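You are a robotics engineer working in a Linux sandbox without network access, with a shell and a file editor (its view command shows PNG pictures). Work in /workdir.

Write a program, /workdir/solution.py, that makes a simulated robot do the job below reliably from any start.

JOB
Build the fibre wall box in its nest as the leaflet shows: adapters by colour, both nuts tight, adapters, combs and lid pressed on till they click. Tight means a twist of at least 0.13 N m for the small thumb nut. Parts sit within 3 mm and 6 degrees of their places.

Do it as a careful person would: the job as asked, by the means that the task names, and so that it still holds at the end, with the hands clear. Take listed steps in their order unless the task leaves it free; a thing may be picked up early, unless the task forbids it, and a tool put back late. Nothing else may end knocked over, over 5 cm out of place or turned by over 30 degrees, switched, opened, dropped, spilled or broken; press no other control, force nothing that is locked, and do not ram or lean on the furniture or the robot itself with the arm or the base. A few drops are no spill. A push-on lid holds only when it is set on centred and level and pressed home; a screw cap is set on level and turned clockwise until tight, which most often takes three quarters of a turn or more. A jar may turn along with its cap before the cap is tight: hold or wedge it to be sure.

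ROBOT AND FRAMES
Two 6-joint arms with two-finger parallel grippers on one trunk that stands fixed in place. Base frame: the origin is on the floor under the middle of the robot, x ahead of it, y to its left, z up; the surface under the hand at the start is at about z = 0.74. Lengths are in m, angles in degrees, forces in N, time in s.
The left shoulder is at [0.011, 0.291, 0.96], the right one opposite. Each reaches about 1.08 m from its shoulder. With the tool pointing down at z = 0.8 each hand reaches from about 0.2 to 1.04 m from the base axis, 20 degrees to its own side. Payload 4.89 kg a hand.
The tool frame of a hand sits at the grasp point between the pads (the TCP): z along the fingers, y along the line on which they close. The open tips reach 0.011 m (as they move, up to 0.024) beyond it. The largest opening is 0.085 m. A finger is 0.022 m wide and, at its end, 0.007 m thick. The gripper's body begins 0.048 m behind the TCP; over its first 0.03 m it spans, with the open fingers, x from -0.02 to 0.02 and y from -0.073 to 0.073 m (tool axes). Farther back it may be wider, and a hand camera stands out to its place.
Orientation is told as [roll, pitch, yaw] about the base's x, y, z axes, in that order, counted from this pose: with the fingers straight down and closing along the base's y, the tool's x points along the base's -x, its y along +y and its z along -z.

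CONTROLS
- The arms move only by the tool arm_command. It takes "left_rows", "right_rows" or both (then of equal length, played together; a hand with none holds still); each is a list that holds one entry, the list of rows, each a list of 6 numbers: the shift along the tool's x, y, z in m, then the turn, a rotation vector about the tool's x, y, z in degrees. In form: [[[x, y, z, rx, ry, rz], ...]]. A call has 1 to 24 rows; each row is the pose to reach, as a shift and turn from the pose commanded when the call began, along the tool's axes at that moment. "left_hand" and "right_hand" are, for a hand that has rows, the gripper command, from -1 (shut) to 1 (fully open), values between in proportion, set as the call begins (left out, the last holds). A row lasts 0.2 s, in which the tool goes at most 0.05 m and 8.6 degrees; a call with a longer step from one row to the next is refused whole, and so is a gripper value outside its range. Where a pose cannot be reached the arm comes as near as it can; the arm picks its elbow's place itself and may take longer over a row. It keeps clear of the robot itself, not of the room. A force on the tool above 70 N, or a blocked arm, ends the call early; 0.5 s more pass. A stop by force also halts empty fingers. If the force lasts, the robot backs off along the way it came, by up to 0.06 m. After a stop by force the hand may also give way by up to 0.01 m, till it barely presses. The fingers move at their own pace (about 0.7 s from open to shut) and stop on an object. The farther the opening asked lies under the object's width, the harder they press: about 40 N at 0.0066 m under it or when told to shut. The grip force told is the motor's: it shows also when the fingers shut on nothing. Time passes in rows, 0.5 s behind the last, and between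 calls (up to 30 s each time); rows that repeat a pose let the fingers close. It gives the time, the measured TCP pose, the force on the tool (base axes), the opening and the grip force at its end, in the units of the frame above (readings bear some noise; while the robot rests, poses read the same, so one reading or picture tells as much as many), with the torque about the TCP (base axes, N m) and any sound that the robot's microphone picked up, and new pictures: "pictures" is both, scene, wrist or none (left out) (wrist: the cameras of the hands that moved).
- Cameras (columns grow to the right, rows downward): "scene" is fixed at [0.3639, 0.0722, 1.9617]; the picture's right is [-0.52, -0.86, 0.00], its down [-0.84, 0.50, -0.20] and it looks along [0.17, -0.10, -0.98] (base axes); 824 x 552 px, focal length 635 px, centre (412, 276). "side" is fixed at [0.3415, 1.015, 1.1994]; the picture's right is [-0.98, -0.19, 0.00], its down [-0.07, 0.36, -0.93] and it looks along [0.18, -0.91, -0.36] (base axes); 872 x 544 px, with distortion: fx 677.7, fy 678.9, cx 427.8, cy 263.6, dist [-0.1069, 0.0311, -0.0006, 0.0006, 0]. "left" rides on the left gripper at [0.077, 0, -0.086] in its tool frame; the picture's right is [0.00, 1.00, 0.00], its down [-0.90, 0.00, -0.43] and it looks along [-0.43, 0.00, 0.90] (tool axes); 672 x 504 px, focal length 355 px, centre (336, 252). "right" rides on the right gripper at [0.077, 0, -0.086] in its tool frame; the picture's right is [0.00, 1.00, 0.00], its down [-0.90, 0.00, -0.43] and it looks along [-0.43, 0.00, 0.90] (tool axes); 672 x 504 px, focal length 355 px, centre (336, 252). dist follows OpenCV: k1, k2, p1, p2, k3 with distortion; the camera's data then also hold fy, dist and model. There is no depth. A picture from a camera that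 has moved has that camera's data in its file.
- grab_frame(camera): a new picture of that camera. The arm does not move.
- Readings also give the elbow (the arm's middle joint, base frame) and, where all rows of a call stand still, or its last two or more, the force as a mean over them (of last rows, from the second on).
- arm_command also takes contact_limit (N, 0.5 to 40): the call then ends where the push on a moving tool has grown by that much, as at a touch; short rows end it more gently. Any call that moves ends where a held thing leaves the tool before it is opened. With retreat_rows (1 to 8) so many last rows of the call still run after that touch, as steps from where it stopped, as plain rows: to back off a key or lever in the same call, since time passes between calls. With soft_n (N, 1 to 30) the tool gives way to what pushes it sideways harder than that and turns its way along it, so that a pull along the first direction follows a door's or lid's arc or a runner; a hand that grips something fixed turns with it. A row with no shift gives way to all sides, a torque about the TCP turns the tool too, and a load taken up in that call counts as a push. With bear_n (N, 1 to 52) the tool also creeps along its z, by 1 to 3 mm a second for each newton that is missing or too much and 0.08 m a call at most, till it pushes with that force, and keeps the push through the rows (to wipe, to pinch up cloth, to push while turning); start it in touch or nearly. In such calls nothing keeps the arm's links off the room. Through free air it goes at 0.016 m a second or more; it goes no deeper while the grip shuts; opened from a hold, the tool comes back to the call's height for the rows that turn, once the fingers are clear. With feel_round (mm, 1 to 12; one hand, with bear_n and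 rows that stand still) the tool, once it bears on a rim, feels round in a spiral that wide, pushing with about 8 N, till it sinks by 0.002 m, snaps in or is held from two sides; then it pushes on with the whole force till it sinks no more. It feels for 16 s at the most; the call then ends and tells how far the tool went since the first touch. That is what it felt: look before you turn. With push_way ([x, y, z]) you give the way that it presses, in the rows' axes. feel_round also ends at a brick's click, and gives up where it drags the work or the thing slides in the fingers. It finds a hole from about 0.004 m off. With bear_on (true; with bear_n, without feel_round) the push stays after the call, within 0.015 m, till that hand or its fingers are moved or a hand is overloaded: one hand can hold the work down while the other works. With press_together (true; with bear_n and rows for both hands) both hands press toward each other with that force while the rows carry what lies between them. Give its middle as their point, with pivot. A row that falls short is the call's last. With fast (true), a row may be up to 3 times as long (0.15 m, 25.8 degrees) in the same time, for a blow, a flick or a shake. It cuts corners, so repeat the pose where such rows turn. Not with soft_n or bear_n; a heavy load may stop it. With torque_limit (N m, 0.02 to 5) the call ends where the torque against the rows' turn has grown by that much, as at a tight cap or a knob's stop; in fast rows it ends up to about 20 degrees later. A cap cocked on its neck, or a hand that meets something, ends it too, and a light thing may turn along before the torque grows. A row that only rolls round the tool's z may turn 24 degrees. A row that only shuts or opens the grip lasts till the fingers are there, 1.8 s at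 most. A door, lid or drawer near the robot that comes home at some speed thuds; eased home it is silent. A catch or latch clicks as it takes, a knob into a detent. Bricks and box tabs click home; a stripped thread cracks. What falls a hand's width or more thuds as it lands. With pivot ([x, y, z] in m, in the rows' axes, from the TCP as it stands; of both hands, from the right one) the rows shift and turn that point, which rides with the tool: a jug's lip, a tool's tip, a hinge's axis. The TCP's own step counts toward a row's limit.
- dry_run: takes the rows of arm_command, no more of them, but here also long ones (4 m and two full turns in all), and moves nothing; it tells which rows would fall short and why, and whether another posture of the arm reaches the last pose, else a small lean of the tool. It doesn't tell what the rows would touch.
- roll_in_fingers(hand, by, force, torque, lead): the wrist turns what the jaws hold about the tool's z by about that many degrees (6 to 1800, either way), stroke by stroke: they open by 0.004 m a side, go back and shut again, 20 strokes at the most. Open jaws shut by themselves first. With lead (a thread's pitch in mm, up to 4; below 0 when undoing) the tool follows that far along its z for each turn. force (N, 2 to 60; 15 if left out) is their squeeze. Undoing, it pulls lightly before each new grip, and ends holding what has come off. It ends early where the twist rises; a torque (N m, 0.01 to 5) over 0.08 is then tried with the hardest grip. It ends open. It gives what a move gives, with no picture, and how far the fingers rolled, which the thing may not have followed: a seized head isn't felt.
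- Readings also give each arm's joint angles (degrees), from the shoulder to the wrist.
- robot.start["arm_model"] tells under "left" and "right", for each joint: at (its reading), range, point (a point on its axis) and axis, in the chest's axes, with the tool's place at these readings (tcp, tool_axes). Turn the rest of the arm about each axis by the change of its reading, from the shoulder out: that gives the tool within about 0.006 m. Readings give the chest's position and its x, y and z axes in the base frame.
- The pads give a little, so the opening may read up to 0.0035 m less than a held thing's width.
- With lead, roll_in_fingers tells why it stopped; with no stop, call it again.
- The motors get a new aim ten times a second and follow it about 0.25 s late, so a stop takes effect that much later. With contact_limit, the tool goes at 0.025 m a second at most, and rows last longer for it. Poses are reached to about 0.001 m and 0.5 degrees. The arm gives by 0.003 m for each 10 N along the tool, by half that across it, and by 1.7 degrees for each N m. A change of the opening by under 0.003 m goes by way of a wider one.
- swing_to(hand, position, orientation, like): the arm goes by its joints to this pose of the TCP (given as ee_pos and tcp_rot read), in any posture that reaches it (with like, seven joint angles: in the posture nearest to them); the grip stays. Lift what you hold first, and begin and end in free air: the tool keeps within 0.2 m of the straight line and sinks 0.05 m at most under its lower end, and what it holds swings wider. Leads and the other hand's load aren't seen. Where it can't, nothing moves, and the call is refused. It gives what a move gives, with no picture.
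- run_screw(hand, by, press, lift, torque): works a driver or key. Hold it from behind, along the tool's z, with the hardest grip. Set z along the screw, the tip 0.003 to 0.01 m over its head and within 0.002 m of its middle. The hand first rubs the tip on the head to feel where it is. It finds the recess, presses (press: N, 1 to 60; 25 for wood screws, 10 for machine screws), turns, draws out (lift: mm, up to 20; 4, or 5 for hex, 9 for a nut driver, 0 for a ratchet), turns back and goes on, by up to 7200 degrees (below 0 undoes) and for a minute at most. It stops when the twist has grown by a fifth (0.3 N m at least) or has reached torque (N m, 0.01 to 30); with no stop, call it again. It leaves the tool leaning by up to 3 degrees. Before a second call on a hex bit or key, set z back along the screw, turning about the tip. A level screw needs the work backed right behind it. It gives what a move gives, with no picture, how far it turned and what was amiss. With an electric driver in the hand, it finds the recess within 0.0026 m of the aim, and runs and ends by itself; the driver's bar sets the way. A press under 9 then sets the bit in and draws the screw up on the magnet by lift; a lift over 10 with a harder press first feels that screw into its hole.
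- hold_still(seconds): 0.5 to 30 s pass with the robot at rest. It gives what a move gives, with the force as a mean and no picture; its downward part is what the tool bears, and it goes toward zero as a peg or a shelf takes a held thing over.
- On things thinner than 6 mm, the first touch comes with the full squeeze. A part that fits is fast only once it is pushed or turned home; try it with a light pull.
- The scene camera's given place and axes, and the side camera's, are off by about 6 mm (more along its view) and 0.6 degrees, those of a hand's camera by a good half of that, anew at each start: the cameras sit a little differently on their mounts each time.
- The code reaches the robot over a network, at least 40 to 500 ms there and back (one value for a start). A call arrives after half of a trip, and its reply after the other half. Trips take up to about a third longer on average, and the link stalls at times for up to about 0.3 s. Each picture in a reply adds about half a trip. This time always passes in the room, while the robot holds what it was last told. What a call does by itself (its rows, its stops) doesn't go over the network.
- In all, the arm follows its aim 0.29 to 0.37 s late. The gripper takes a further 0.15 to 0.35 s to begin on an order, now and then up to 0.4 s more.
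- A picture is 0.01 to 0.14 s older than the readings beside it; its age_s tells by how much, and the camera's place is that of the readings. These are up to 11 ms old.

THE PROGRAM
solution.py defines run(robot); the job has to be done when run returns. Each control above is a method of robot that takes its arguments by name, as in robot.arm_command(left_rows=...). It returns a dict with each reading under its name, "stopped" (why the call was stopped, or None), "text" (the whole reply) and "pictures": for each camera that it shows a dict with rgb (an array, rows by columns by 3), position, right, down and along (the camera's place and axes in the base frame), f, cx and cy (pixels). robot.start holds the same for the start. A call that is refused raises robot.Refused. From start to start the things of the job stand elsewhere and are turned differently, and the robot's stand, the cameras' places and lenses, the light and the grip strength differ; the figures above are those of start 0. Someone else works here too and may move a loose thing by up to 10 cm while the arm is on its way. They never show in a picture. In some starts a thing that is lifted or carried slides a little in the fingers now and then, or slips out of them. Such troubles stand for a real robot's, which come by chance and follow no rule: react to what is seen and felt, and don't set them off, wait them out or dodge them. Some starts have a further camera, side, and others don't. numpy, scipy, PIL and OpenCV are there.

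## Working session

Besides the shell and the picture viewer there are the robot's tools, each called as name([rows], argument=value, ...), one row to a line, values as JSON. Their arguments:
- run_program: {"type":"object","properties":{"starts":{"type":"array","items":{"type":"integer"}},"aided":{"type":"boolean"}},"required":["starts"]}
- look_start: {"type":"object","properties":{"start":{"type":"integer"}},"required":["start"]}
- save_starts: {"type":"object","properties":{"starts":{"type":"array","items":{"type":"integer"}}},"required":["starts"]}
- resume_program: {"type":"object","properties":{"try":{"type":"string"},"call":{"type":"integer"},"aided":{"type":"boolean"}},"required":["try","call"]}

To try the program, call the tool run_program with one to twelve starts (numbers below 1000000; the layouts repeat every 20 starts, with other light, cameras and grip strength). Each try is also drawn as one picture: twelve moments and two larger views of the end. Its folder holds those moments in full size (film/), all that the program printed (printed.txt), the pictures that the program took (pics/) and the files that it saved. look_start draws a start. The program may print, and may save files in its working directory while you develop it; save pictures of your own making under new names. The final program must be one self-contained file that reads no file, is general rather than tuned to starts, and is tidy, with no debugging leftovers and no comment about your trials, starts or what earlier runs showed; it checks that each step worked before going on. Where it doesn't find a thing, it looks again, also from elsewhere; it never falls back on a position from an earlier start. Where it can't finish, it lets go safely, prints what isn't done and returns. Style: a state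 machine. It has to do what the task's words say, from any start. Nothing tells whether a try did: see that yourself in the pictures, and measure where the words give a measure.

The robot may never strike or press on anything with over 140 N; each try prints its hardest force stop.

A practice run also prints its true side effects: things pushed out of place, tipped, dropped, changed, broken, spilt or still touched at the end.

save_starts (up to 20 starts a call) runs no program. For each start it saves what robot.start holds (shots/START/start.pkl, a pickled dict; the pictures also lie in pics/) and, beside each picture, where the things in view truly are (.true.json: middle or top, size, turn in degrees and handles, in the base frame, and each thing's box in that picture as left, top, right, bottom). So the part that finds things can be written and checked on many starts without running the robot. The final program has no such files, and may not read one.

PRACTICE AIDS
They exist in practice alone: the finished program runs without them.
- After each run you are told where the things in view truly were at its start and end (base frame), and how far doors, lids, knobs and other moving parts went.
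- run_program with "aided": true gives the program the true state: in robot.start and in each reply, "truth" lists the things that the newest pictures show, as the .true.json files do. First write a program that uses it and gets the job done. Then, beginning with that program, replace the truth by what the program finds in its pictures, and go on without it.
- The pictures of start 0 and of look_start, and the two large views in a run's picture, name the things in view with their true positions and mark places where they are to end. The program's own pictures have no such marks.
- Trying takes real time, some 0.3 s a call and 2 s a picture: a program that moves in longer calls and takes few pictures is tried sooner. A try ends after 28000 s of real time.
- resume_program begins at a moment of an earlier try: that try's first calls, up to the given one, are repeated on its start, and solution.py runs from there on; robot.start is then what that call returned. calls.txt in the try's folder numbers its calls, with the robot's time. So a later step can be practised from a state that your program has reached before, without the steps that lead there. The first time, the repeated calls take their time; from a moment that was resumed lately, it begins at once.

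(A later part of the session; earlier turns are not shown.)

```bash
cd /workdir; cat src/d_arm.py src/c3_stray.py
```

```text
# ---------------------------------------------------------------- the arms

ARM_REACH = 806.0
ROLL_LIMIT = 165.0
WALL_GAP = 75.0
BENCH_GAP = 120.0


class Setback(Exception):
    """Something went wrong that a new look and a new attempt may put right."""


class Impasse(Exception):
    """The job can't go on."""


def tool_pose(position, yaw, lean=(0.0, 0.0)):
    """The tool pointing down at this yaw, then leant by a rotation vector about base x and y."""
    return Pose(position, turn((lean[0], lean[1], 0)) @ turn((0, 0, yaw)) @ DOWN)


def lean_of(tool):
    axis = np.cross((0, 0, -1), tool.r[:, 2])[:2]
    size = np.linalg.norm(axis)
    return axis * np.degrees(np.arcsin(min(size, 1.0))) / max(size, 1e-9)


def poses_of(course):
    """Tool poses of a course: rows of position, yaw and lean."""
    return [tool_pose(c[:3], c[3], c[4:]) for c in course]


def eased(course, stride):
    """The poses of the rows that run along a course, starting and ending gently."""
    steps = np.diff(course, axis=0)
    run = np.r_[0, np.cumsum(np.maximum(np.linalg.norm(steps[:, :3], axis=1) / stride,
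                                        np.linalg.norm(steps[:, 3:], axis=1) / 7.0))]
    count = 1
    while True:
        paces = np.minimum(np.minimum(1 + np.arange(count), count - np.arange(count)) / 3, 1)
        if paces.sum() >= run[-1]:
            break
        count += 1
    marks = np.cumsum(paces) / paces.sum() * run[-1]
    return poses_of(np.stack([np.interp(marks, run, column) for column in np.transpose(course)], 1))


class Arm:
    """One arm with its gripper and camera. Poses are in mm, in the base frame.

    tool is the measured pose. aim is where the tool would be if nothing were in its way.
    box is the box as this arm's camera saw it. clicked follows the sounds of snap fits.
    """

    def __init__(self, robot, name):
        self.robot, self.name = robot, name
        self.side = 1 if name == "left" else -1
        self.foot = (np.array(robot.start["arm_model"][name]["point"][0])
                     + robot.start["chest position"]) * 1000
        self.rest = tool_pose((440, 430 if self.side > 0 else -330, 1020), 0)
        self.mount_error = np.zeros(6)
        self.box = self.bench_tone = None
        self.clicked = False
        self.read(robot.start)
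        self.aim = self.tool

    def read(self, reply):
        self.reply = reply
        angles = reply[self.name + "_tcp_rot"]
        self.tool = Pose(np.array(reply[self.name + "_ee_pos"]) * 1000,
                         Rotation.from_euler("xyz", angles, degrees=True).as_matrix() @ DOWN)
        self.opening = reply[self.name + "_grip_width"] * 1000
        self.force = np.array(reply.get(self.name + "_mean force", reply[self.name + "_wrist_force"]))
        self.twist = reply[self.name + "_torque"][2]
        heard = str(reply.get("heard"))
        if "snap" in heard or "pop" in heard:
            self.clicked = heard.rfind("snap") > heard.rfind("pop")

    def posture(self, tool):
        """Heading of the arm's plane, the forearm's end and the wrist's roll for a tool pose."""
        wrist = tool.p - 242 * tool.r[:, 2] - self.foot
        offset = -134.0 * self.side
        heading = np.arctan2(wrist[1], wrist[0]) - np.arcsin(offset / max(np.hypot(*wrist[:2]), 135))
        across = np.array([-np.sin(heading), np.cos(heading), 0])
        outward = np.cross(tool.r[:, 2], across)
        outward /= np.linalg.norm(outward)
        forearm_end = self.foot + wrist - 100 * outward - offset * across
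        back = -tool.r[:, 0]
        roll = np.arctan2(-np.cross(outward, back) @ tool.r[:, 2], outward @ back)
        return np.degrees(heading), forearm_end, np.degrees(roll)

    def leeway(self, tool, wall_y):
        """By how many mm the pose is within reach and keeps the forearm off the wall."""
        _, forearm_end, roll = self.posture(tool)
        stretch = np.linalg.norm(forearm_end - self.foot)
        return min(stretch - 250, ARM_REACH - stretch, 5 * (ROLL_LIMIT - abs(roll)),
                   forearm_end[1] - wall_y - WALL_GAP, forearm_end[2] - NOMINAL_BENCH_Z - BENCH_GAP,
                   self.side * tool.p[1] + 220)

    def coordinates(self, tool):
        """Position, unwrapped yaw and lean: the coordinates in which the tool moves straight."""
        lean = lean_of(tool)
        yaw = Pose(r=turn((-lean[0], -lean[1], 0)) @ tool.r).yaw
        heading = self.posture(tool)[0]
        return np.r_[tool.p, heading + wrap(yaw - heading), lean]

    @property
    def roll_angle(self):
        """The upright tool's yaw, counted from the arm's plane."""
        return self.coordinates(self.tool)[3] - self.posture(self.tool)[0]

    def send(self, poses, opening=None, **options):
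        """One arm_command through these poses. Returns why it stopped, or None."""
        back = self.aim.inv()
        rows = []
        for pose in poses:
            step = back @ pose
            rows.append([float(v) for v in
                         np.r_[step.p / 1000, Rotation.from_matrix(step.r).as_rotvec(degrees=True)]])
        options[self.name + "_rows"] = [rows]
        if opening is not None:
            options[self.name + "_hand"] = float(np.interp(opening, OPENINGS, GRIP_COMMANDS))
        self.read(self.robot.arm_command(**options))
        stopped = self.reply["stopped"]
        if not stopped:
            self.aim = poses[-1]
        elif "on the row's line" in stopped:
            self.aim = poses[-1].shifted(dz=self.tool.p[2] - poses[-1].p[2])
        else:
            self.aim = self.tool
        return stopped

    def follow(self, poses, opening=None, **options):
        """Goes through free air along these poses."""
        for i in range(0, len(poses), 24):
            stopped = self.send(poses[i:i + 24], opening, **options)
            if stopped:
                raise Setback(stopped)
        self.aim = self.tool

    def move(self, target, opening=None, stride=45.0):
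        self.follow(eased([self.coordinates(self.aim), self.coordinates(target)], stride), opening)

    def rise(self, height):
        self.move(self.aim.shifted(dz=height))

    def lower(self, target, limit, pace=2.5):
        """Goes straight down to the target, or until it meets something. Returns why it stopped."""
        height = self.aim.p[2] - target.p[2]
        poses = [target.shifted(dz=dz) for dz in np.linspace(height, 0, int(abs(height) / pace) + 2)[1:]]
        for i in range(0, len(poses), 21):
            part = poses[i:i + 21]
            stopped = self.send(part + part[-1:] * 2, contact_limit=limit)
            if stopped:
                return stopped
        return None

    def descend(self, target):
        """Feels its way down to a target in free air, and corrects its aim just before it."""
        for height in (7, 0):
            if self.lower(target.shifted(dz=height), 7, pace=4):
                raise Setback("the hand met something on its way down")
            self.aim = self.tool

    def grip(self, opening):
        self.send([self.aim], opening)

    def roll(self, axis, height, angle, **options):
        """Turns the upright tool about an axis to this angle from the arm's plane."""
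        start = self.coordinates(self.aim)
        yaw = self.posture(self.aim)[0] + angle
        course = np.linspace(start, (*axis, height, yaw, 0, 0), 2 + int(abs(yaw - start[3]) / 23))
        return self.send(poses_of(course[1:]), **options)

    def tighten(self, twist):
        """Turns the nut between the fingers clockwise. Returns whether this twist was reached."""
        self.read(self.robot.roll_in_fingers(hand=self.name, by=360, force=30, torque=twist,
                                             lead=THREAD_PITCH))
        self.aim = self.tool
        return "torque asked for" in str(self.reply["stopped"])

    def look(self, opening=None):
        """A picture from rest."""
        self.follow([self.aim], opening, pictures="wrist")
        return View(self.reply["pictures"][self.name], self.mount_error, self.opening, self.tool)


# ---------------------------------------------------------------- finding a part that fell

SECTORS = 8


@cache
def aspects(kind):
    """Directions all round a part, with points and tangents of the edges seen from each."""
    z = np.linspace(-0.99, 0.99, 120)
    around, radius = 2.4 * np.arange(len(z)), np.sqrt(1 - z * z)
    directions = np.stack([radius * np.cos(around), radius * np.sin(around), z], 1)
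    points, tangents = [], []
    for direction in directions:
        p, t = kind.shape.edges(kind.middle + 250 * direction)
        pick = np.linspace(0, len(p) - 1, 40).astype(int)
        points.append((p[pick] - kind.middle).T)
        tangents.append(t[pick].T)
    return np.float32(directions), np.float32(points), np.float32(tangents)


def sector_of(right, down):
    """In which sector of a half turn each of these directions in a picture lies."""
    return np.int32(np.arctan2(down, right) * (SECTORS / np.pi) + (SECTORS + 0.5)) % SECTORS


class Traces:
    """The edges and the paint in a picture that the known things do not account for."""

    def __init__(self, view, tone, kind, known, leaflet):
        self.view, self.kind, self.clear = view, kind, view.clear()
        if leaflet:
            self.clear &= ~view.cover(leaflet, leaflet.pose)
        self.clear[0, 0] = False
        self.explained = np.zeros((SECTORS, *self.clear.shape), np.uint8)
        alike = np.zeros_like(self.clear)
        for shape, pose in known:
            if kind.paint == "grey" or shape in (kind.shape, NUT.shape, SPOOL.shape, NEST_CORNERS):
                alike |= view.cover(shape, pose)
            _, uv, normals = view.outline(shape, pose)
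            along = normals[:, ::-1] * (1, -1)
            for start, end, sector in zip(np.int32(uv - 5 * along), np.int32(uv + 5 * along), sector_of(*along.T)):
                for beside in (-1, 0, 1):
                    cv2.line(self.explained[(sector + beside) % SECTORS], start, end, 1, 6)
        field = grain(view)
        strength = np.linalg.norm(field, axis=2)
        self.edges = [np.float32(np.clip(-2 * field @ (np.cos(a), np.sin(a)) - strength, 0, 1) * self.clear)
                      for a in 2 * np.pi * np.arange(SECTORS) / SECTORS]
        relative = tones(view) - tone
        painted = paints(relative)[kind.paint] & ((relative[..., 0] < -0.3) | (kind is not GROMMET))
        self.paint = np.where(painted, np.where(grown(alike, 3), 0.1, 1.0), -1.0) * self.clear
        self.merits = None

    def spread(self, width):
        """Lets each edge count over this many pixels."""
        window = (width, width)
        self.merits = np.float32([
            np.maximum(cv2.blur(cv2.dilate(edges * (1 - explained), np.ones(window)), window) - 0.25,
                       np.where(explained * edges > 0.2, 0, -1)) * self.clear
            for edges, explained in zip(self.edges, self.explained)])

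    def pixels(self, x, y, z):
        """Numbers of the pixels that show points in the camera's frame; the blank first if out of sight."""
        height, width = self.clear.shape
        u, v = [np.int32(along / np.maximum(z, 1) * float(focal) + float(centre + 0.5))
                for along, focal, centre in zip((x, y), self.view.focal, self.view.centre)]
        return (v * width + u) * ((u >= 0) & (u < width) & (v >= 0) & (v < height))

    def score(self, middles, rotations):
        """How well the part fits the picture in each of these poses."""
        directions, points, tangents = aspects(self.kind)
        camera = self.view.camera
        axes, offsets = np.float32(camera.r.T @ rotations), np.float32(camera.inv()(middles))
        aspect = (np.einsum("ni,nij->nj", -offsets, axes) @ directions.T).argmax(1)
        outline, (dx, dy, dz) = [(axes @ vectors[aspect]).swapaxes(0, 1) for vectors in (points, tangents)]
        x, y, z = outline + offsets.T[..., None]
        on_edges = sector_of(dx * z - x * dz, dy * z - y * dz) * self.clear.size + self.pixels(x, y, z)
        inside = self.pixels(*(0.6 * outline[..., ::3] + offsets.T[..., None]))
        return self.merits.take(on_edges).mean(1) + 0.3 * self.paint.take(inside).mean(1)


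class Hunt:
    """Searches several pictures for a part that may lie anywhere and anyhow near a trail."""

    def __init__(self, views, tone, kind, scene):
        self.views, self.kind, self.known = views, kind, scene.things()
        self.last_pose = scene.last_poses.get(kind, scene.box)
        self.relief = Relief(scene, 0)
        corners = (NEST_CORNERS, scene.box)
        self.traces = [Traces(view, tone, kind, self.known + [corners], scene.bench.leaflet) for view in views]
        self.random = np.random.default_rng(0)

    def score(self, middles, rotations):
        return np.mean([traces.score(middles, rotations) for traces in self.traces], 0)

    def toss(self, trail, tipping, tilt):
        """The best of many random poses that rest on something near the trail: middles and rotations."""
        kind, random, count = self.kind, self.random, 10000
        start, end = trail
        middles = start + random.random((count, 1)) * (end - start) + random.normal(0, 40, (count, 3))
        flips = np.eye(3)[random.choice(2, count)] * tipping
        rotations = (turn(random.random((count, 1)) * (0, 0, 360))
                     @ turn(random.normal(0, (tilt, tilt, 0), (count, 3))) @ turn(flips))
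        body = np.vstack([*product(np.linspace(-0.45, 0.45, 7), (-0.45, 0, 0.45), (-0.5, 0.5)),
                          np.eye(3) / 2, -np.eye(3) / 2]) * kind.size
        middles[:, 2] += self.relief.depth(body @ rotations.transpose(0, 2, 1) + middles[:, None])
        best = np.argsort(-self.score(middles, rotations))[:20]
        return middles[best], rotations[best]

    def climb(self, middles, rotations, axes, keep):
        """Improves each pose by random steps along the axes and keeps the best ones."""
        count, tries = len(middles), 24
        swing = np.degrees(np.array([3.5, 3.5, 2]) / np.linalg.norm(self.kind.size))
        for _ in range(6):
            size = (count * tries, len(axes))
            steps = (self.random.normal(0, 1, size) * (self.random.random(size) < 0.6)) @ axes
            steps[::tries] = 0
            middles = np.repeat(middles, tries, 0) + steps[:, :3]
            rotations = turn(steps[:, 3:] * swing) @ np.repeat(rotations, tries, 0)
            scores = self.score(middles, rotations).reshape(count, tries)
            best = scores.argmax(1) + tries * np.arange(count)
            middles, rotations = middles[best], rotations[best]
        best = np.argsort(-scores.max(1))[:keep]
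        return middles[best], rotations[best]

    def best_fit(self, poses, axes):
        """Fits these poses to the edges, in doubt the way up it last was. Returns pose, support and merit."""
        kind, top, fits = self.kind, self.last_pose.r[:, 2], []
        for start in poses + [kind.turned_over(pose) for pose in poses if 180 in kind.tipping_angles]:
            pose, support = fit_edges(self.views, kind.shape, start, axes, (4, 3, 2, 1.5), self.known)
            merit = self.score(pose(kind.middle)[None], pose.r[None])[0]
            fits.append((kind.likeliest(pose, top), support, merit))
        return max(fits, key=lambda fit: fit[1] + fit[2] + 0.05 * fit[0].r[:, 2] @ top)

    def candidates(self, trail, tilts, axes):
        """The best poses on each face that the part may lie on, worked out from coarse to fine."""
        kind, families = self.kind, dict.fromkeys(self.kind.tipping_angles)
        for width, keep in zip((9, 5, 5, 3) if kind.size[0] < 100 else (15, 9, 5, 3), (80, 50, 25, 4)):
            for traces in self.traces:
                traces.spread(width)
            for tipping, poses in families.items():
                poses = poses or map(np.concatenate, zip(*[self.toss(trail, tipping, tilt) for tilt in tilts]))
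                families[tipping] = self.climb(*poses, axes * width / 4, keep)
        return [Pose(middle - r @ kind.middle, r) for poses in families.values() for middle, r in zip(*poses)]

    def find(self, trail, least_merit):
        """The part as it lies, or None. It is taken to lie flat unless a tilt fits clearly better."""
        flat = self.best_fit(self.candidates(trail, [0] * 5, FLAT_AXES), FLAT_AXES)
        tilted = self.best_fit(self.candidates(trail, [4, 8, 12, 16] * 2, np.eye(6)) + [self.last_pose], np.eye(6))
        pose, support, merit = flat if min(flat[1] / 0.8 - tilted[1], flat[2] / 0.9 - tilted[2]) > 0 else tilted
        if support < 0.65 or merit < least_merit:
            return None
        return Part(self.kind, pose, np.inf, astray=pose.r[2, 2] < 0.9999 or abs(pose.p[2] - self.relief.z) > 1)
```

```bash
cd /workdir; cat src/e_plan.py
```

```text
# ---------------------------------------------------------------- what stands where

class Scene:
    """The bench with the box, the parts fitted in it and the loose parts."""

    def __init__(self, box, bench):
        self.box, self.bench = box, bench
        self.loose, self.fitted = [], []
        self.trails, self.last_poses = {}, {}
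        x, y = np.indices(np.array(Bench.CELLS) * Bench.CELL) + Bench.CORNER[:, None, None]
        self.surroundings = np.float32(np.where(y < bench.wall_y - 7, 1000, 0))
        if bench.leaflet:
            self.surroundings += bench.leaflet.heights(x, y)

    def assembly(self, box):
        """Shapes and poses of the box and of what is fitted in it."""
        return [(BOX, box), (BOX_FITTINGS, box)] + [(s.kind.shape, box @ s.seat) for s in self.fitted]

    def things(self, box=None, without=None):
        """Shapes and poses of all that is known to stand on the bench."""
        return self.assembly(box or self.box) + [(p.kind.shape, p.pose) for p in self.loose if p is not without]

    def update(self, chart):
        """Takes in the loose parts that the chart shows and forgets those that it shows gone."""
        for shape, pose in self.assembly(self.box) + [(p.kind.shape, p.pose) for p in self.loose if p.astray]:
            chart.take(shape, pose)
        if self.bench.leaflet:
            chart.take(self.bench.leaflet, self.bench.leaflet.pose)
        for part in [p for p in self.loose if not p.astray and chart.lacks(p)]:
            self.forget(part)
        for new in chart.find_parts():
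            rivals = [p for p in self.loose if not p.astray and (p.covers(new) or new.covers(p))]
            if not self.bench.holds(new.pose.p[None])[0] or any(self.outranks(p, new) for p in rivals):
                continue
            self.loose = [p for p in self.loose if p not in rivals] + [new]
            for rival in rivals:
                if rival.kind is not new.kind:
                    self.lose(rival.kind, rival.pose)

    @staticmethod
    def outranks(old, new):
        if old.kind is new.kind:
            return old.seen_from < 0.8 * new.seen_from and np.linalg.norm(old.pose.p - new.pose.p) < 5
        return old.kind.size[0] > 2 * new.kind.size[0] and old.kind.paint == new.kind.paint

    def forget(self, part):
        self.loose.remove(part)
        self.lose(part.kind, part.pose)

    def lose(self, kind, pose, since=None):
        """Notes a part's last known pose, and its way there in stretches that one look can cover."""
        since = since or pose
        marks = np.linspace(pose.p, since.p, 2 + int(np.linalg.norm(pose.p - since.p) / 280))
        self.trails[kind] = list(zip(marks[1:], marks)) + [self.way_across_box]
        self.last_poses[kind] = pose

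    @property
    def way_across_box(self):
        return tuple(self.box([(0, -150, 0), (0, 150, 0)]))

    def next_trail(self, kind):
        """The stretches on which a part may lie, one after the other."""
        stretches = self.trails.setdefault(kind, [self.way_across_box])
        stretches.append(stretches.pop(0))
        return stretches[-1]

    def parts(self, kind):
        return [p for p in self.loose if p.kind is kind]


class Relief:
    """The height of everything in the scene over each mm of the bench, widened by a margin."""

    def __init__(self, scene, margin, without=None):
        things = scene.things(without=without)
        self.z = scene.box.p[2]
        heights = np.zeros_like(scene.surroundings)
        for hull in sorted((pose(h) for shape, pose in things for h in shape.hulls), key=lambda h: h[:, 2].max()):
            cells = np.int32(np.round((hull[:, :2] - Bench.CORNER)[:, ::-1] * 8))
            cv2.fillConvexPoly(heights, cv2.convexHull(cells), float(hull[:, 2].max() - self.z), shift=3)
        disc = cv2.getStructuringElement(cv2.MORPH_ELLIPSE, (2 * margin + 1,) * 2)
        self.heights = cv2.dilate(np.maximum(heights, scene.surroundings), disc)

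    def depth(self, points, floor=0.0):
        """How deep the deepest of these points lies in something; below zero if all are clear."""
        cells = np.clip(np.int32(np.round(points[..., :2] - Bench.CORNER)), 0, np.array(self.heights.shape) - 1)
        return (np.maximum(self.heights[cells[..., 0], cells[..., 1]], floor) + self.z - points[..., 2]).max(-1)


@cache
def hand_points(opening, width):
    """Points on the underside of the hand, for fingers that close from opening to width."""
    tip, half = tip_reach(width), opening / 2
    points = [(x, y, -70) for x in (55, 78, 100) for y in (0, 16, 32)]
    points += [(x, y, -42) for x in (-20, 0, 20) for y in (30, 45, 60, 73)]
    points += [(x, y, tip - up) for x in np.linspace(-11, 11, 7) for up in (0, 8, 20)
               for y in np.linspace(width / 2, half + 7.5, 5)]
    points += [(x, half + out, tip - up) for x in (-7.5, 0, 7.5) for out, up in ((11, 6), (15, 14), (22, 36))]
    for radius, z in ((48, -80), (60, -160), (75, -230), (75, -300)):
        points += [(radius * np.cos(a), radius * np.sin(a), z) for a in np.linspace(0, np.pi, 9)]
    return np.vstack([points, np.array(points) * (1, -1, 1)])


@cache
def body_points(kind):
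    """Points on the bottom and the top of the block that holds a part."""
    x, y = [np.linspace(-size / 2, size / 2, int(size / 8) + 2) for size in kind.size[:2]]
    return np.array(list(product(x, y, (0, kind.size[2]))))


# ---------------------------------------------------------------- planning

VANTAGE_DISTANCE = 140.0
LEANS = (0, -8, 8, -15, 15, -22, 22, -30, 30, -40, -50, -60)
SKEWS = (6, 12, 18, 25, 34, 45)
LIFTS = (0, 2.5, 5, 9, 13)
PLAYS = ((14, 0), (9, 1.5), (5, 5), (3, 12))
LYINGS = turn([(0, 0, 0), (180, 0, 0), (90, 0, 0), (-90, 0, 0), (0, 90, 0), (0, -90, 0)])


@dataclass(frozen=True, eq=False)
class Grip:
    """A way to hold a kind of part. A plain one is good for fitting it; others only for moving it.

    tool is the tool's pose in the part's frame, held the part's pose in the shut hand, and laying
    the tool's pose over the spot where it lays the part. The fingers touch at span and end at width.
    """
    cost: float
    tool: Pose
    held: Pose
    laying: Pose
    width: float
    span: float
    opening: float
    plain: bool


def lines_across(kind, lying):
    """Where fingers can close on a part that lies like this: cost, yaw, skew, offset, width and span.

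    Fingers that close at a skew turn the part with them. A round part always counts as turned.
    """
    level = abs(lying[2, 2]) > 0.5
    if level and (kind.round or kind.knob):
        width = kind.knob or kind.size[1]
        return [(0.01 * (angle % 90) + abs(x), angle * (not kind.round), angle * kind.round, x, width, width)
                for angle in range(0, 360, 15) for x in (0, -4, 4, -8, 8)]
    lines = []
    for yaw in (0, 90, 180, 270):
        length, width, _ = abs(turn((0, 0, -yaw)) @ lying) @ kind.size
        crosswise = level and yaw % 180 > 0
        cost = crosswise * (3 + width / 10)
        if crosswise and kind.flange:
            lines += [(9, yaw, 0, x, ADAPTER_WIDTH, ADAPTER_WIDTH) for x in (-length / 2, length / 2)]
        else:
            lines += [(cost + 25 * abs(x) / length, yaw, 0, x, width, width)
                      for x in np.linspace(-1, 1, 9) * np.clip(0.42 * length, length / 4 + 8, 62)]
        for skew, side in product(SKEWS if width < length + 10 else (), (-1, 1)):
            cos, sin = np.cos(np.radians(skew)), np.sin(np.radians(skew))
            span = min(width * cos + length * sin, (width + FINGER_WIDTH * sin) / cos)
            lines.append((cost + 10 + skew / 2, yaw, side * skew, 0, width, span))
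    return lines


def leaning_tool(x, z, lean, width):
    """The tool that closes along y on x with its lowest point at z, its camera's side lowered by lean."""
    axes = turn((0, -lean, 0)) @ DOWN
    tips = np.array([x + np.clip(0.22 * lean, -8, 8), 0, z + 11 * abs(axes[2, 0])])
    return Pose(tips - axes[:, 2] * tip_reach(width), axes)


def purchase(kind, held, width):
    """By how many mm the pads overlap the faces on which they close. Zero if they meet something else."""
    x, y, z = held(kind.shape.points).T
    overlap = np.minimum(FINGER_WIDTH / 2 - abs(x), tip_reach(width) - z)
    if (overlap[abs(y) > width / 2 + 0.5] > -1).any():
        return 0.0
    return min(overlap[abs(y - side * width / 2) < 0.5].max(initial=0) for side in (-1, 1))


def righting(kind, tool, held, lean, width):
    """The cost and the pose of a tool that swings the held part over and lays it on its next face."""
    swung = Pose(r=turn((0, lean - LEANS[-1], 0))) @ tool
    body = (swung @ held)(body_points(kind))
    bottom = min(body[:, 2].min(), swung(hand_points(width + 9, width))[:, 2].min())
    cost = 0.4 * (30 - lean) + 0.4 * np.ptp(body[:, 2]) + 1.5 * (body[:, 2].min() - bottom)
    return cost, swung.shifted(-body[:, 0].mean(), 0, 0.6 - bottom)


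@cache
def grips(kind, face):
    """All ways to hold a part that lies on this face, the best first."""
    lying, upright, found = LYINGS[face], face == 0, []
    height = abs(lying[2]) @ kind.size
    part = Pose((0, 0, height / 2) - lying @ kind.middle, lying)
    lowest = kind.tip_height if upright else max(1.5, height / 2 - 7 if kind.round else height - 17)
    for line, lean, lift in product(lines_across(kind, lying), LEANS, LIFTS):
        cost, yaw, skew, offset, width, span = line
        laying = leaning_tool(offset, lowest + lift, lean, width)
        tool, squared = part.inv() @ Pose.flat(0, 0, 0, yaw + skew) @ laying, Pose.flat(0, 0, 0, -yaw) @ part
        held = laying.inv() @ squared
        overlap = purchase(kind, held, width)
        if overlap < 1 or span > WIDE_OPEN:
            continue
        plain = upright and cost < 1 and lean == 0 and lift == 0
        cost += 0.6 * min(lift, 6) * lift + 8 * max(0, 5 - overlap) + 12 * (not plain)
        if lean >= 0 and -squared.r[0, 2] > squared.r[2, 2] + 0.5:
            extra, laying = righting(kind, laying, held, lean, width)
        else:
            extra = 0.35 * abs(lean) + 45 * (not upright)
        found += [Grip(cost + extra + risk, tool, held, laying, width, span, min(span + play, WIDE_OPEN), plain)
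                  for play, risk in PLAYS if span + play < WIDE_OPEN + 4]
    return sorted(found, key=lambda grip: grip.cost)


@dataclass
class Grasp:
    """A grip on one part by one arm. It is direct if the arm can go on to fit the part."""
    cost: float
    arm: Arm
    part: Part
    grip: Grip
    tool: Pose
    direct: bool


def seat_pose(scene, arm, step, held):
    """The tool pose that puts a part, held like this, in its seat. None if out of reach."""
    poses = [arm.box @ step.seat @ Pose.flat(0, 0, 0, yaw) @ held.inv() for yaw in (0, 180)]
    poses = [pose for pose in poses if arm.leeway(pose, scene.bench.wall_y) > 5]
    return min(poses, key=lambda pose: abs(arm.posture(pose)[2]), default=None)


def plan_grasp(scene, arms, step, part, relief, failed=(), worst=np.inf):
    """The best grasp of this part, or None. It prefers the first arm and shuns tool poses that failed."""
    best, wall_y = None, scene.bench.wall_y
    faces = np.flatnonzero(LYINGS[:, 2] @ part.pose.r[2] > 0.57)
    for grip in merge(*[grips(part.kind, face) for face in faces], key=lambda grip: grip.cost):
        if grip.cost > worst:
            break
        tool = part.pose @ grip.tool
        points = tool(hand_points(grip.opening, grip.width))
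        if (tool.tilt > 65 or relief.depth(points) > 0.5
                or tool(hand_points(WIDE_OPEN, 0))[:, 1].min() < wall_y + 4):
            continue
        repeats = sum(np.linalg.norm(tool.p - f.p) < 6 and abs(tool.r[:, 1] @ f.r[:, 1]) > 0.9 for f in failed)
        crowding = any(relief.depth(points + (dx, dy, 0)) > -0.5 for dx in (-2, 2) for dy in (-2, 2))
        for order, arm in enumerate(arms):
            leeway = min(arm.leeway(pose, wall_y) for pose in (tool, tool.shifted(dz=80)))
            if leeway < 0:
                continue
            direct = grip.plain and not part.astray and seat_pose(scene, arm, step, grip.held) is not None
            turning = abs(arm.coordinates(tool)[3] - arm.coordinates(arm.aim)[3])
            cost = (grip.cost + 12 * (grip.plain and not direct) + 3 * crowding + 8 * repeats + 2 * order
                    + 0.15 * max(0, 20 - leeway) + 0.006 * (turning + abs(arm.posture(tool)[2])))
            if cost < worst:
                best, worst = Grasp(cost, arm, part, grip, tool, direct), cost
    return best


def spare_places(scene, arms, step, grip):
    """Tool poses that lay the held part on free bench from where it can be fitted, the nearest first."""
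    arm, kind, wall_y = arms[0], step.kind, scene.bench.wall_y
    now = arm.tool @ grip.laying.inv()
    wide, narrow = Relief(scene, 24), Relief(scene, 1)
    hand = hand_points(grip.width + 9, grip.width)
    spots = [scene.box((x, y, 0)) for x in range(-280, 81, 20) for y in range(-340, 421, 20)]
    for spot in sorted(spots, key=lambda spot: np.linalg.norm(spot - now.p)):
        for swing in (0, 45, -45, 90, -90, 135, -135, 180):
            tool = Pose.flat(*spot, now.yaw + swing) @ grip.laying
            place = Pose.flat(*spot, (tool @ grip.held).yaw)
            ground = place(body_points(kind))
            if (spot[0] > 400 and wide.depth(ground) < 0.1 and wide.depth(tool(hand[hand[:, 2] < -40])) < -3
                    and arm.leeway(tool, wall_y) > 10
                    and scene.bench.holds(np.vstack([ground + (d, d, 0) for d in (-30, 30)])).all()
                    and any(a.leeway(tool_pose(tool.p, 0), wall_y) > 25 for a in arms)):
                if plan_grasp(scene, arms, step, Part(kind, place), narrow, worst=5):
                    yield tool
                break


def plan_vantage(scene, arm, spot, yaw):
    """A tool pose that points at the spot from as nearly above it as the arm can, or None."""
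    relief = Relief(scene, 10)
    homeward = (arm.rest.p - spot) * (1, 1, 0) + (-150, 50, 0)
    homeward /= np.linalg.norm(homeward)
    for lean in range(0, 41, 8):
        for back in (0, 40, 80):
            pose = tool_pose(spot + back * homeward, yaw, lean * np.cross((0, 0, 1), homeward)[:2])
            pose.p -= VANTAGE_DISTANCE * pose.r[:, 2]
            if arm.leeway(pose, scene.bench.wall_y) > 10 and relief.depth(pose(hand_points(WIDE_OPEN, WIDE_OPEN)), 70) < -10:
                return pose
    return None


def plan_route(scene, arm, goal, points, floor):
    """The rows of a way to the goal that keeps these tool points over everything, or None."""
    relief = Relief(scene, 10)
    start, end = arm.coordinates(arm.aim), arm.coordinates(goal)
    back = min(start[0], end[0], scene.box.p[0])
    detours = ([], [(back, start[1], start)], [(back, end[1], end)],
               [(back - 60, start[1], start), (back - 60, end[1], end)])
    best = (np.inf, None)
    for detour in detours:
        corners = [start] + [np.r_[x, y, like[2:]] for x, y, like in detour] + [end]
        course = np.vstack([np.linspace(a, b, 2 + int(np.delete(abs(b - a), 2).max() / 8))
                            for a, b in zip(corners, corners[1:])])
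        needed = course[:, 2] + [relief.depth(pose(points), floor) + 10 for pose in poses_of(course)]
        run = np.r_[0, np.cumsum(np.linalg.norm(np.diff(course[:, :2], axis=0), axis=1))]
        hump = np.minimum(np.maximum.accumulate(needed), np.maximum.accumulate(needed[::-1])[::-1])
        ends = np.maximum(hump[[0, -1]], (start[2], end[2]))
        hump[[0, -1]] = ends
        course[:, 2] = (hump[None] - 0.6 * abs(run[:, None] - run[None])).max(1)
        cost = run[-1] + 4 * course[:, 2].max()
        if cost < best[0] and all(arm.leeway(pose, scene.bench.wall_y) > -8 for pose in poses_of(course)):
            best = (cost, course)
        if best[1] is not None and needed.max() < scene.box.p[2] + 140:
            break
    if best[1] is None:
        return None
    course = best[1]
    legs = [([start, course[0]], 30), (course, 45), ([course[-1], end], 30)]
    return [pose for leg, stride in legs if np.ptp(leg, axis=0).max() > 0.05
            for pose in eased(np.array(leg), stride)] or [goal]
```

```bash
cd /workdir; cat src/f_job.py
```

```text
# ---------------------------------------------------------------- the job

SURVEY_STATIONS = ((780, -18), (690, 0), (470, 0))
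SURVEY_LANES = (280, 170, 350)
NUT_FREE, NUT_HELD_LIGHTLY = 23.0, 13.5
NUT_TURNS = 4.5
NUT_TWISTS = (0.18, 0.17, 0.16, 0.15, 0.14)
SIDE_STEPS = ((0, 0), (0.7, 0.5), (-0.7, -0.5), (0.7, -0.7), (-0.7, 0.7), (1.5, 0), (-1.5, 0), (0, 1.5), (0, -1.5))
ATTEMPTS_PER_STEP = 45


class State(Enum):
    SURVEY = auto()
    APPROACH = auto()
    SEARCH = auto()
    GRASP = auto()
    CARRY = auto()
    SET_ASIDE = auto()
    INSERT = auto()
    PRESS = auto()
    SCREW = auto()
    RELEASE = auto()
    CHECK = auto()
    RECOVER = auto()
    LEAVE = auto()
    DONE = auto()


class Job:
    """The state machine. Each state is a method of its name that returns the next state."""

    def __init__(self, robot):
        self.robot = robot
        self.arms = [Arm(robot, "left"), Arm(robot, "right")]
        self.scene = self.grasp_plan = self.grasp_view = self.held = self.seat = self.failed_state = None
        self.surveys = self.searches = self.attempts = 0
        self.failed_grasps = []

    @property
    def arm(self):
        return self.arms[0]

    @property
    def to_do(self):
        return STEPS[len(self.scene.fitted) if self.scene else 0:]

    @property
    def step(self):
        return self.to_do[0]

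    def work(self):
        state = State.SURVEY
        while state is not State.DONE:
            self.attempts += state in (State.APPROACH, State.RECOVER)
            try:
                if self.attempts > ATTEMPTS_PER_STEP and state is not State.LEAVE:
                    raise Impasse("too many attempts at one step")
                state = getattr(self, state.name.lower())()
            except (Setback, self.robot.Refused, ValueError, cv2.error) as why:
                print(f"Setback in {state.name}: {why}")
                self.failed_state, state = state, State.DONE if state is State.LEAVE else State.RECOVER
            except Impasse as why:
                print(f"Can't go on: {why}")
                state = State.DONE if state is State.LEAVE else State.LEAVE
        print("Not done: " + ", ".join(s.name for s in self.to_do) if self.to_do else "The box is built.")

    # ---- moving and looking

    def route(self, goal):
        """The way for the working hand, with what it holds, over everything in the scene, or None."""
        width = round(self.arm.opening)
        if not self.held:
            return plan_route(self.scene, self.arm, goal, hand_points(WIDE_OPEN, width), 50)
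        points = np.vstack([hand_points(width, width), self.held(body_points(self.step.kind))])
        return plan_route(self.scene, self.arm, goal, points, 14)

    def travel(self, goal, opening=None):
        rows = self.route(goal)
        if rows is None:
            raise Setback("no free way for the arm")
        self.arm.follow(rows, opening)

    def take_over(self, arm):
        """Makes this arm the working one and puts the other to rest."""
        if arm is not self.arm:
            self.travel(self.arm.rest, WIDE_OPEN)
            self.arms.reverse()

    def note(self, arm, view):
        self.scene.update(Chart(view, arm.bench_tone, arm.box.p[2]))

    def sweep(self):
        """Pictures of the whole bench from both hands, each time from other places."""
        lane = SURVEY_LANES[self.surveys % len(SURVEY_LANES)]
        self.surveys += 1
        views = {}
        for arm in self.arms:
            views[arm] = []
            for x, pitch in SURVEY_STATIONS:
                arm.move(tool_pose((x, lane * arm.side, arm.rest.p[2]), 0, (0, pitch)), WIDE_OPEN)
                views[arm].append(arm.look())
            arm.move(arm.rest)
        return views

    def look_along(self, start, end):
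        """Pictures of the ground between two points, from both sides."""
        views = []
        for share, side in ((0.75, 1), (0.75, -1), (0.25, -1), (0.25, 1)):
            spot = np.r_[(start + share * (end - start))[:2], self.scene.box.p[2]]
            pose = plan_vantage(self.scene, self.arm, spot, side * (45 + 60 * share) + 10 * self.searches)
            if pose and self.route(pose):
                self.travel(pose, WIDE_OPEN)
                views.append(self.arm.look())
        return views

    def measure_box(self, arm, nest):
        """Calibrates the arm's camera on the box. Returns whether the model fits the pictures."""
        views = []
        for place, yaw, lean in (((-10, 0, 150), 0, (0, 0)), ((-30, 0, 110), 0, (0, -25)),
                                 ((-20, -30, 85), -90, (0, 0)), ((-20, 30, 85), 90, (0, 0)),
                                 ((-20, 0, 110), 90 * arm.side, (-22 * arm.side, 0))):
            arm.move(tool_pose(nest(place), yaw + nest.yaw, lean))
            views.append(arm.look())
        arm.rise(60)
        arm.move(arm.rest)
        arm.mount_error[:] = 0
        arm.box, support = calibrate(views, nest)
        return support > 0.6

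    def pinpoint(self, part, view):
        """Fits a loose part's pose to a close picture. Returns whether it is really there."""
        kind, others = part.kind, self.scene.things(self.arm.box, without=part)
        turns = (0, -12, 12, -25, 25) if kind.size[0] < 40 and not kind.round else (0,)
        pose, support = max((fit_edges([view], kind.shape, part.pose.nudged((0, 0, 0, 0, 0, yaw)),
                                       kind.free_axes, (9, 6, 4, 3, 2, 1.5), others) for yaw in turns),
                            key=itemgetter(1))
        if support < 0.55:
            return False
        part.pose = pose
        return True

    def in_fingers(self, view):
        """The pose of the part that the fingers have just shut on, in the tool frame."""
        plan, kind, tool = self.grasp_plan, self.step.kind, view.tool
        if not plan.direct:
            return plan.grip.held
        place = tool @ plan.grip.held
        length = np.r_[tool.r[:2, 0], 0] / np.linalg.norm(tool.r[:2, 0])
        place.p += length * ((plan.part.pose.p - place.p) @ length)
        place.p[2] = plan.part.pose.p[2]
        axes = np.r_[length, 0, 0, 0][None]
        if kind.knob:
            place.r, axes = plan.part.pose.r, FLAT_AXES
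        fitted, support = max((fit_edges([view], kind.shape, place.shifted(*shift * length), axes, (3, 2, 1.5),
                                         self.scene.things(self.arm.box)) for shift in (0, -1.5, 1.5)),
                              key=lambda fit: fit[1] - 0.05 * np.linalg.norm(fit[0].p - place.p))
        return tool.inv() @ (fitted if support > 0.5 else place)

    def is_seated(self, views):
        kind, seat = self.step.kind, self.arm.box @ self.step.seat
        found, support = fit_edges(views, kind.shape, seat, kind.free_axes, (6, 4, 3, 2, 1.5),
                                   self.scene.things(self.arm.box))
        return support > 0.45 and np.linalg.norm(found.p - seat.p) < 2.5 and found.angle_to(seat) < 5

    def holds_part(self):
        grip = self.grasp_plan.grip
        return grip.width - 4 < self.arm.opening < grip.span + 2

    def let_go(self):
        """Opens and lifts the hand, and notes where the part was left."""
        if self.held:
            self.scene.lose(self.step.kind, self.arm.tool @ self.held)
        self.arm.grip(self.arm.opening + 9)
        self.held = None
        self.arm.rise(self.step.kind.viewing_height)

    def put_down(self):
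        """Lowers the held part until it rests on something, and lets go."""
        arm = self.arm
        bottom = (arm.aim @ self.held)(body_points(self.step.kind))[:, 2].min()
        arm.lower(arm.aim.shifted(dz=arm.box.p[2] - 6 - bottom), 5, pace=3)
        self.let_go()

    # ---- states

    def survey(self):
        """Finds the nest, calibrates both hand cameras on it and lists the loose parts."""
        if self.surveys == len(SURVEY_LANES):
            raise Impasse("the box in its nest is not to be found")
        views = self.sweep()
        nest = find_nest(sum(views.values(), []))
        if nest is None or not all(self.measure_box(arm, nest) for arm in self.arms):
            return State.SURVEY
        charts = []
        for arm in self.arms:
            arm.bench_tone = bench_tone(views[arm])
            charts += [Chart(view, arm.bench_tone, arm.box.p[2]) for view in views[arm]]
        self.scene = Scene(self.arm.box, Bench(charts, self.arm.box))
        for chart in charts:
            self.scene.update(chart)
        return State.APPROACH

    def missing(self):
        kinds = [step.kind for step in self.to_do]
        return [kind for kind in kinds if len(self.scene.parts(kind)) < kinds.count(kind)]

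    def choose(self, parts):
        """The best grasp of one of these parts. A part that is astray is fetched first."""
        plans = [plan_grasp(self.scene, self.arms, self.step, part, Relief(self.scene, 1, part),
                            self.failed_grasps) for part in parts]
        if not any(plans):
            self.scene.forget(parts[0])
            raise Setback(f"no way to take hold of the {self.step.kind.name} where it seems to lie")
        return min(filter(None, plans), key=lambda plan: (not plan.part.astray, plan.cost))

    def approach(self):
        """Brings a hand over the next part and measures where it lies now."""
        kind = self.step.kind
        if self.missing() and self.searches < (2 if self.scene.parts(kind) else 7):
            return State.SEARCH
        if not self.scene.parts(kind):
            raise Impasse(f"no {kind.name} is to be found")
        plan = self.choose(self.scene.parts(kind))
        self.take_over(plan.arm)
        self.travel(plan.tool.shifted(dz=kind.viewing_height), WIDE_OPEN)
        view = self.arm.look()
        self.note(self.arm, view)
        near = [p for p in self.scene.parts(kind) if np.linalg.norm(p.pose.p - plan.part.pose.p) < 12]
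        if not near:
            raise Setback(f"the {kind.name} is not where it was")
        if not self.pinpoint(near[0], view):
            self.scene.forget(near[0])
            raise Setback(f"what looked like the {kind.name} does not fit its shape")
        self.grasp_plan, self.searches = self.choose(near[:1]), 0
        return State.GRASP

    def search(self):
        """Looks for a missing part: in turn closely where it went missing, and over the whole bench."""
        self.searches += 1
        if self.searches % 2:
            kind = self.missing()[0]
            trail = self.scene.next_trail(kind)
            self.take_over(max(self.arms, key=lambda arm: arm.side * np.mean(trail, 0)[1] + 100 * (arm is self.arm)))
            views = {self.arm: self.look_along(*trail)}
            part = views[self.arm] and Hunt(views[self.arm], self.arm.bench_tone, kind,
                                            self.scene).find(trail, least_merit=0.36 - 0.015 * self.searches)
            if part:
                self.scene.loose.append(part)
        else:
            self.travel(self.arm.rest, WIDE_OPEN)
            views = self.sweep()
        for arm in views:
            for view in views[arm]:
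                self.note(arm, view)
        return State.APPROACH

    def grasp(self):
        """Closes on the part and notes how it sits in the fingers."""
        plan = self.grasp_plan
        self.take_over(plan.arm)
        arm, above = self.arm, plan.tool.shifted(dz=50)
        if arm.aim.angle_to(above) > 10 or np.hypot(*(arm.aim.p - above.p)[:2]) > 12:
            self.travel(above)
        self.scene.forget(plan.part)
        self.failed_grasps.append(plan.tool)
        arm.move(above, plan.grip.opening)
        arm.descend(plan.tool)
        self.grasp_view = arm.look(opening=0)
        if not self.holds_part():
            raise Setback(f"the fingers closed to {arm.opening:.0f} mm, not on the {plan.part.kind.name}")
        self.failed_grasps.pop()
        self.held = self.in_fingers(self.grasp_view)
        return State.CARRY if plan.direct else State.SET_ASIDE

    def carry(self):
        """Takes the part over its seat and makes sure that it has not slid."""
        self.seat = seat_pose(self.scene, self.arm, self.step, self.held)
        if self.seat is None:
            return State.SET_ASIDE
        self.travel(self.seat.shifted(dz=self.step.entry + 10))
        view = self.arm.look()
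        if not self.holds_part():
            raise Setback("the part is no longer in the fingers")
        if has_slid(self.grasp_view, view, self.step.kind.shape, self.held):
            raise Setback("the part has slid in the fingers")
        return State.INSERT

    def set_aside(self):
        """Lays the held part on free bench, to take it anew. After a mishap it must be found again."""
        plan, kind = self.grasp_plan, self.step.kind
        places = spare_places(self.scene, self.arms, self.step, plan.grip)
        place = next((place for place in places if self.route(place.shifted(dz=25))), self.grasp_view.tool)
        self.travel(place.shifted(dz=25))
        pose = place @ self.held
        self.put_down()
        if not (plan.direct or plan.part.astray):
            self.scene.loose.append(Part(kind, Pose.flat(*pose.p[:2], self.arm.box.p[2], pose.yaw), np.inf))
        return State.APPROACH

    def insert(self):
        """Lowers the part into its guides, trying a little to each side if it stands on them."""
        arm, step = self.arm, self.step
        arm.clicked = False
        for dx, dy in SIDE_STEPS:
            arm.move(self.seat.shifted(dx, dy, step.entry + 4))
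            arm.lower(self.seat.shifted(dx, dy, -2), 10, pace=2)
            if arm.clicked:
                return State.RELEASE
            if not self.holds_part():
                raise Setback("the part is no longer in the fingers")
            gap = arm.tool.p[2] - self.seat.p[2]
            if step.kind is NUT and gap < step.standoff / 3:
                self.held = NUT.turned_over(self.held)
                raise Setback("the nut slides down its stud, so it seems to be upside down")
            if gap < step.standoff + 1.6:
                return State.SCREW if step.kind is NUT else State.RELEASE
            arm.move(arm.aim.shifted(dz=self.seat.p[2] + step.entry + 4 - arm.aim.p[2]), stride=10)
        raise Setback(f"{step.name} does not go into its seat")

    def screw(self):
        """Runs the nut down in long strokes with a light grip, then tightens it to a set twist."""
        arm = self.arm
        self.scene.lose(NUT, arm.tool @ self.held)
        self.held = None
        stud, height = (arm.box @ self.step.seat).p[:2], arm.tool.p[2]
        turns = 0.0
        for _ in range(11):
            arm.grip(NUT_FREE)
            arm.roll(stud, height, 135)
            arm.grip(NUT_HELD_LIGHTLY)
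            if arm.opening < NUT_HELD_LIGHTLY + 1.5:
                raise Setback("the nut is not on its stud")
            stopped = arm.roll(stud, max(height - 0.75 * THREAD_PITCH, self.seat.p[2]), -135, torque_limit=0.06)
            stroke = (135 - arm.roll_angle) / 360
            turns, height = turns + stroke, max(height - stroke * THREAD_PITCH, self.seat.p[2])
            if stopped and turns > NUT_TURNS:
                break
        for twist in NUT_TWISTS if turns > NUT_TURNS else ():
            arm.grip(NUT_FREE)
            arm.roll(stud, height, 0)
            if arm.tighten(twist):
                print(f"{self.step.name}: tightened to {twist} N m after {turns:.1f} turns")
                return State.RELEASE
        self.let_go()
        raise Impasse(f"{self.step.name} does not come down tight")

    def release(self):
        self.let_go()
        return State.PRESS if self.step.click_force and not self.arm.clicked else State.CHECK

    def press(self):
        """Pushes on the part's top with the finger tips, a little harder each time, until it clicks."""
        arm, step = self.arm, self.step
        opening = self.grasp_plan.grip.width - 15
        top = Pose((arm.box @ step.seat)((0, 0, step.kind.size[2] + tip_reach(opening))), self.seat.r)
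        arm.move(top.shifted(dz=12), opening)
        arm.lower(top.shifted(dz=-2), 6)
        for _ in range(12):
            if arm.clicked or arm.force[2] > step.click_force:
                break
            arm.send([arm.aim.shifted(dz=-dz) for dz in (1.5, 3, 3, 3)])
        arm.send([top.shifted(dz=12)] * 2)
        arm.move(self.seat.shifted(dz=step.kind.viewing_height), stride=20)
        if not arm.clicked:
            self.scene.lose(step.kind, step.kind.turned_over(arm.box @ step.seat))
            raise Setback(f"{step.name} does not click and may be upside down")
        return State.CHECK

    def check(self):
        """Looks whether the part sits in its place, and if in doubt again from the sides."""
        step, seat = self.step, self.seat.p
        if not (self.is_seated([self.arm.look(WIDE_OPEN)]) or self.is_seated(self.look_along(seat, seat))):
            raise (Impasse if step.standoff else Setback)(f"{step.name} does not sit in its place")
        self.scene.fitted.append(step)
        self.attempts, self.failed_grasps = 0, []
        return State.APPROACH if self.to_do else State.LEAVE

    def recover(self):
        """Gets the hand free and empty after a setback."""
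        arm = self.arm
        if self.scene is None:
            return State.SURVEY
        if self.held and self.holds_part():
            if self.failed_state is not State.SET_ASIDE:
                return State.SET_ASIDE
            self.put_down()
            return State.APPROACH
        if self.held:
            self.scene.lose(self.step.kind, arm.tool @ self.held, since=self.grasp_view.tool)
        self.held = None
        arm.grip(arm.opening + 9)
        arm.rise(30)
        return State.APPROACH

    def leave(self):
        """Puts down what is held and takes the hands clear."""
        if self.held:
            self.put_down()
        if self.scene:
            self.travel(self.arm.rest, WIDE_OPEN)
        return State.DONE


def run(robot):
    Job(robot).work()
```

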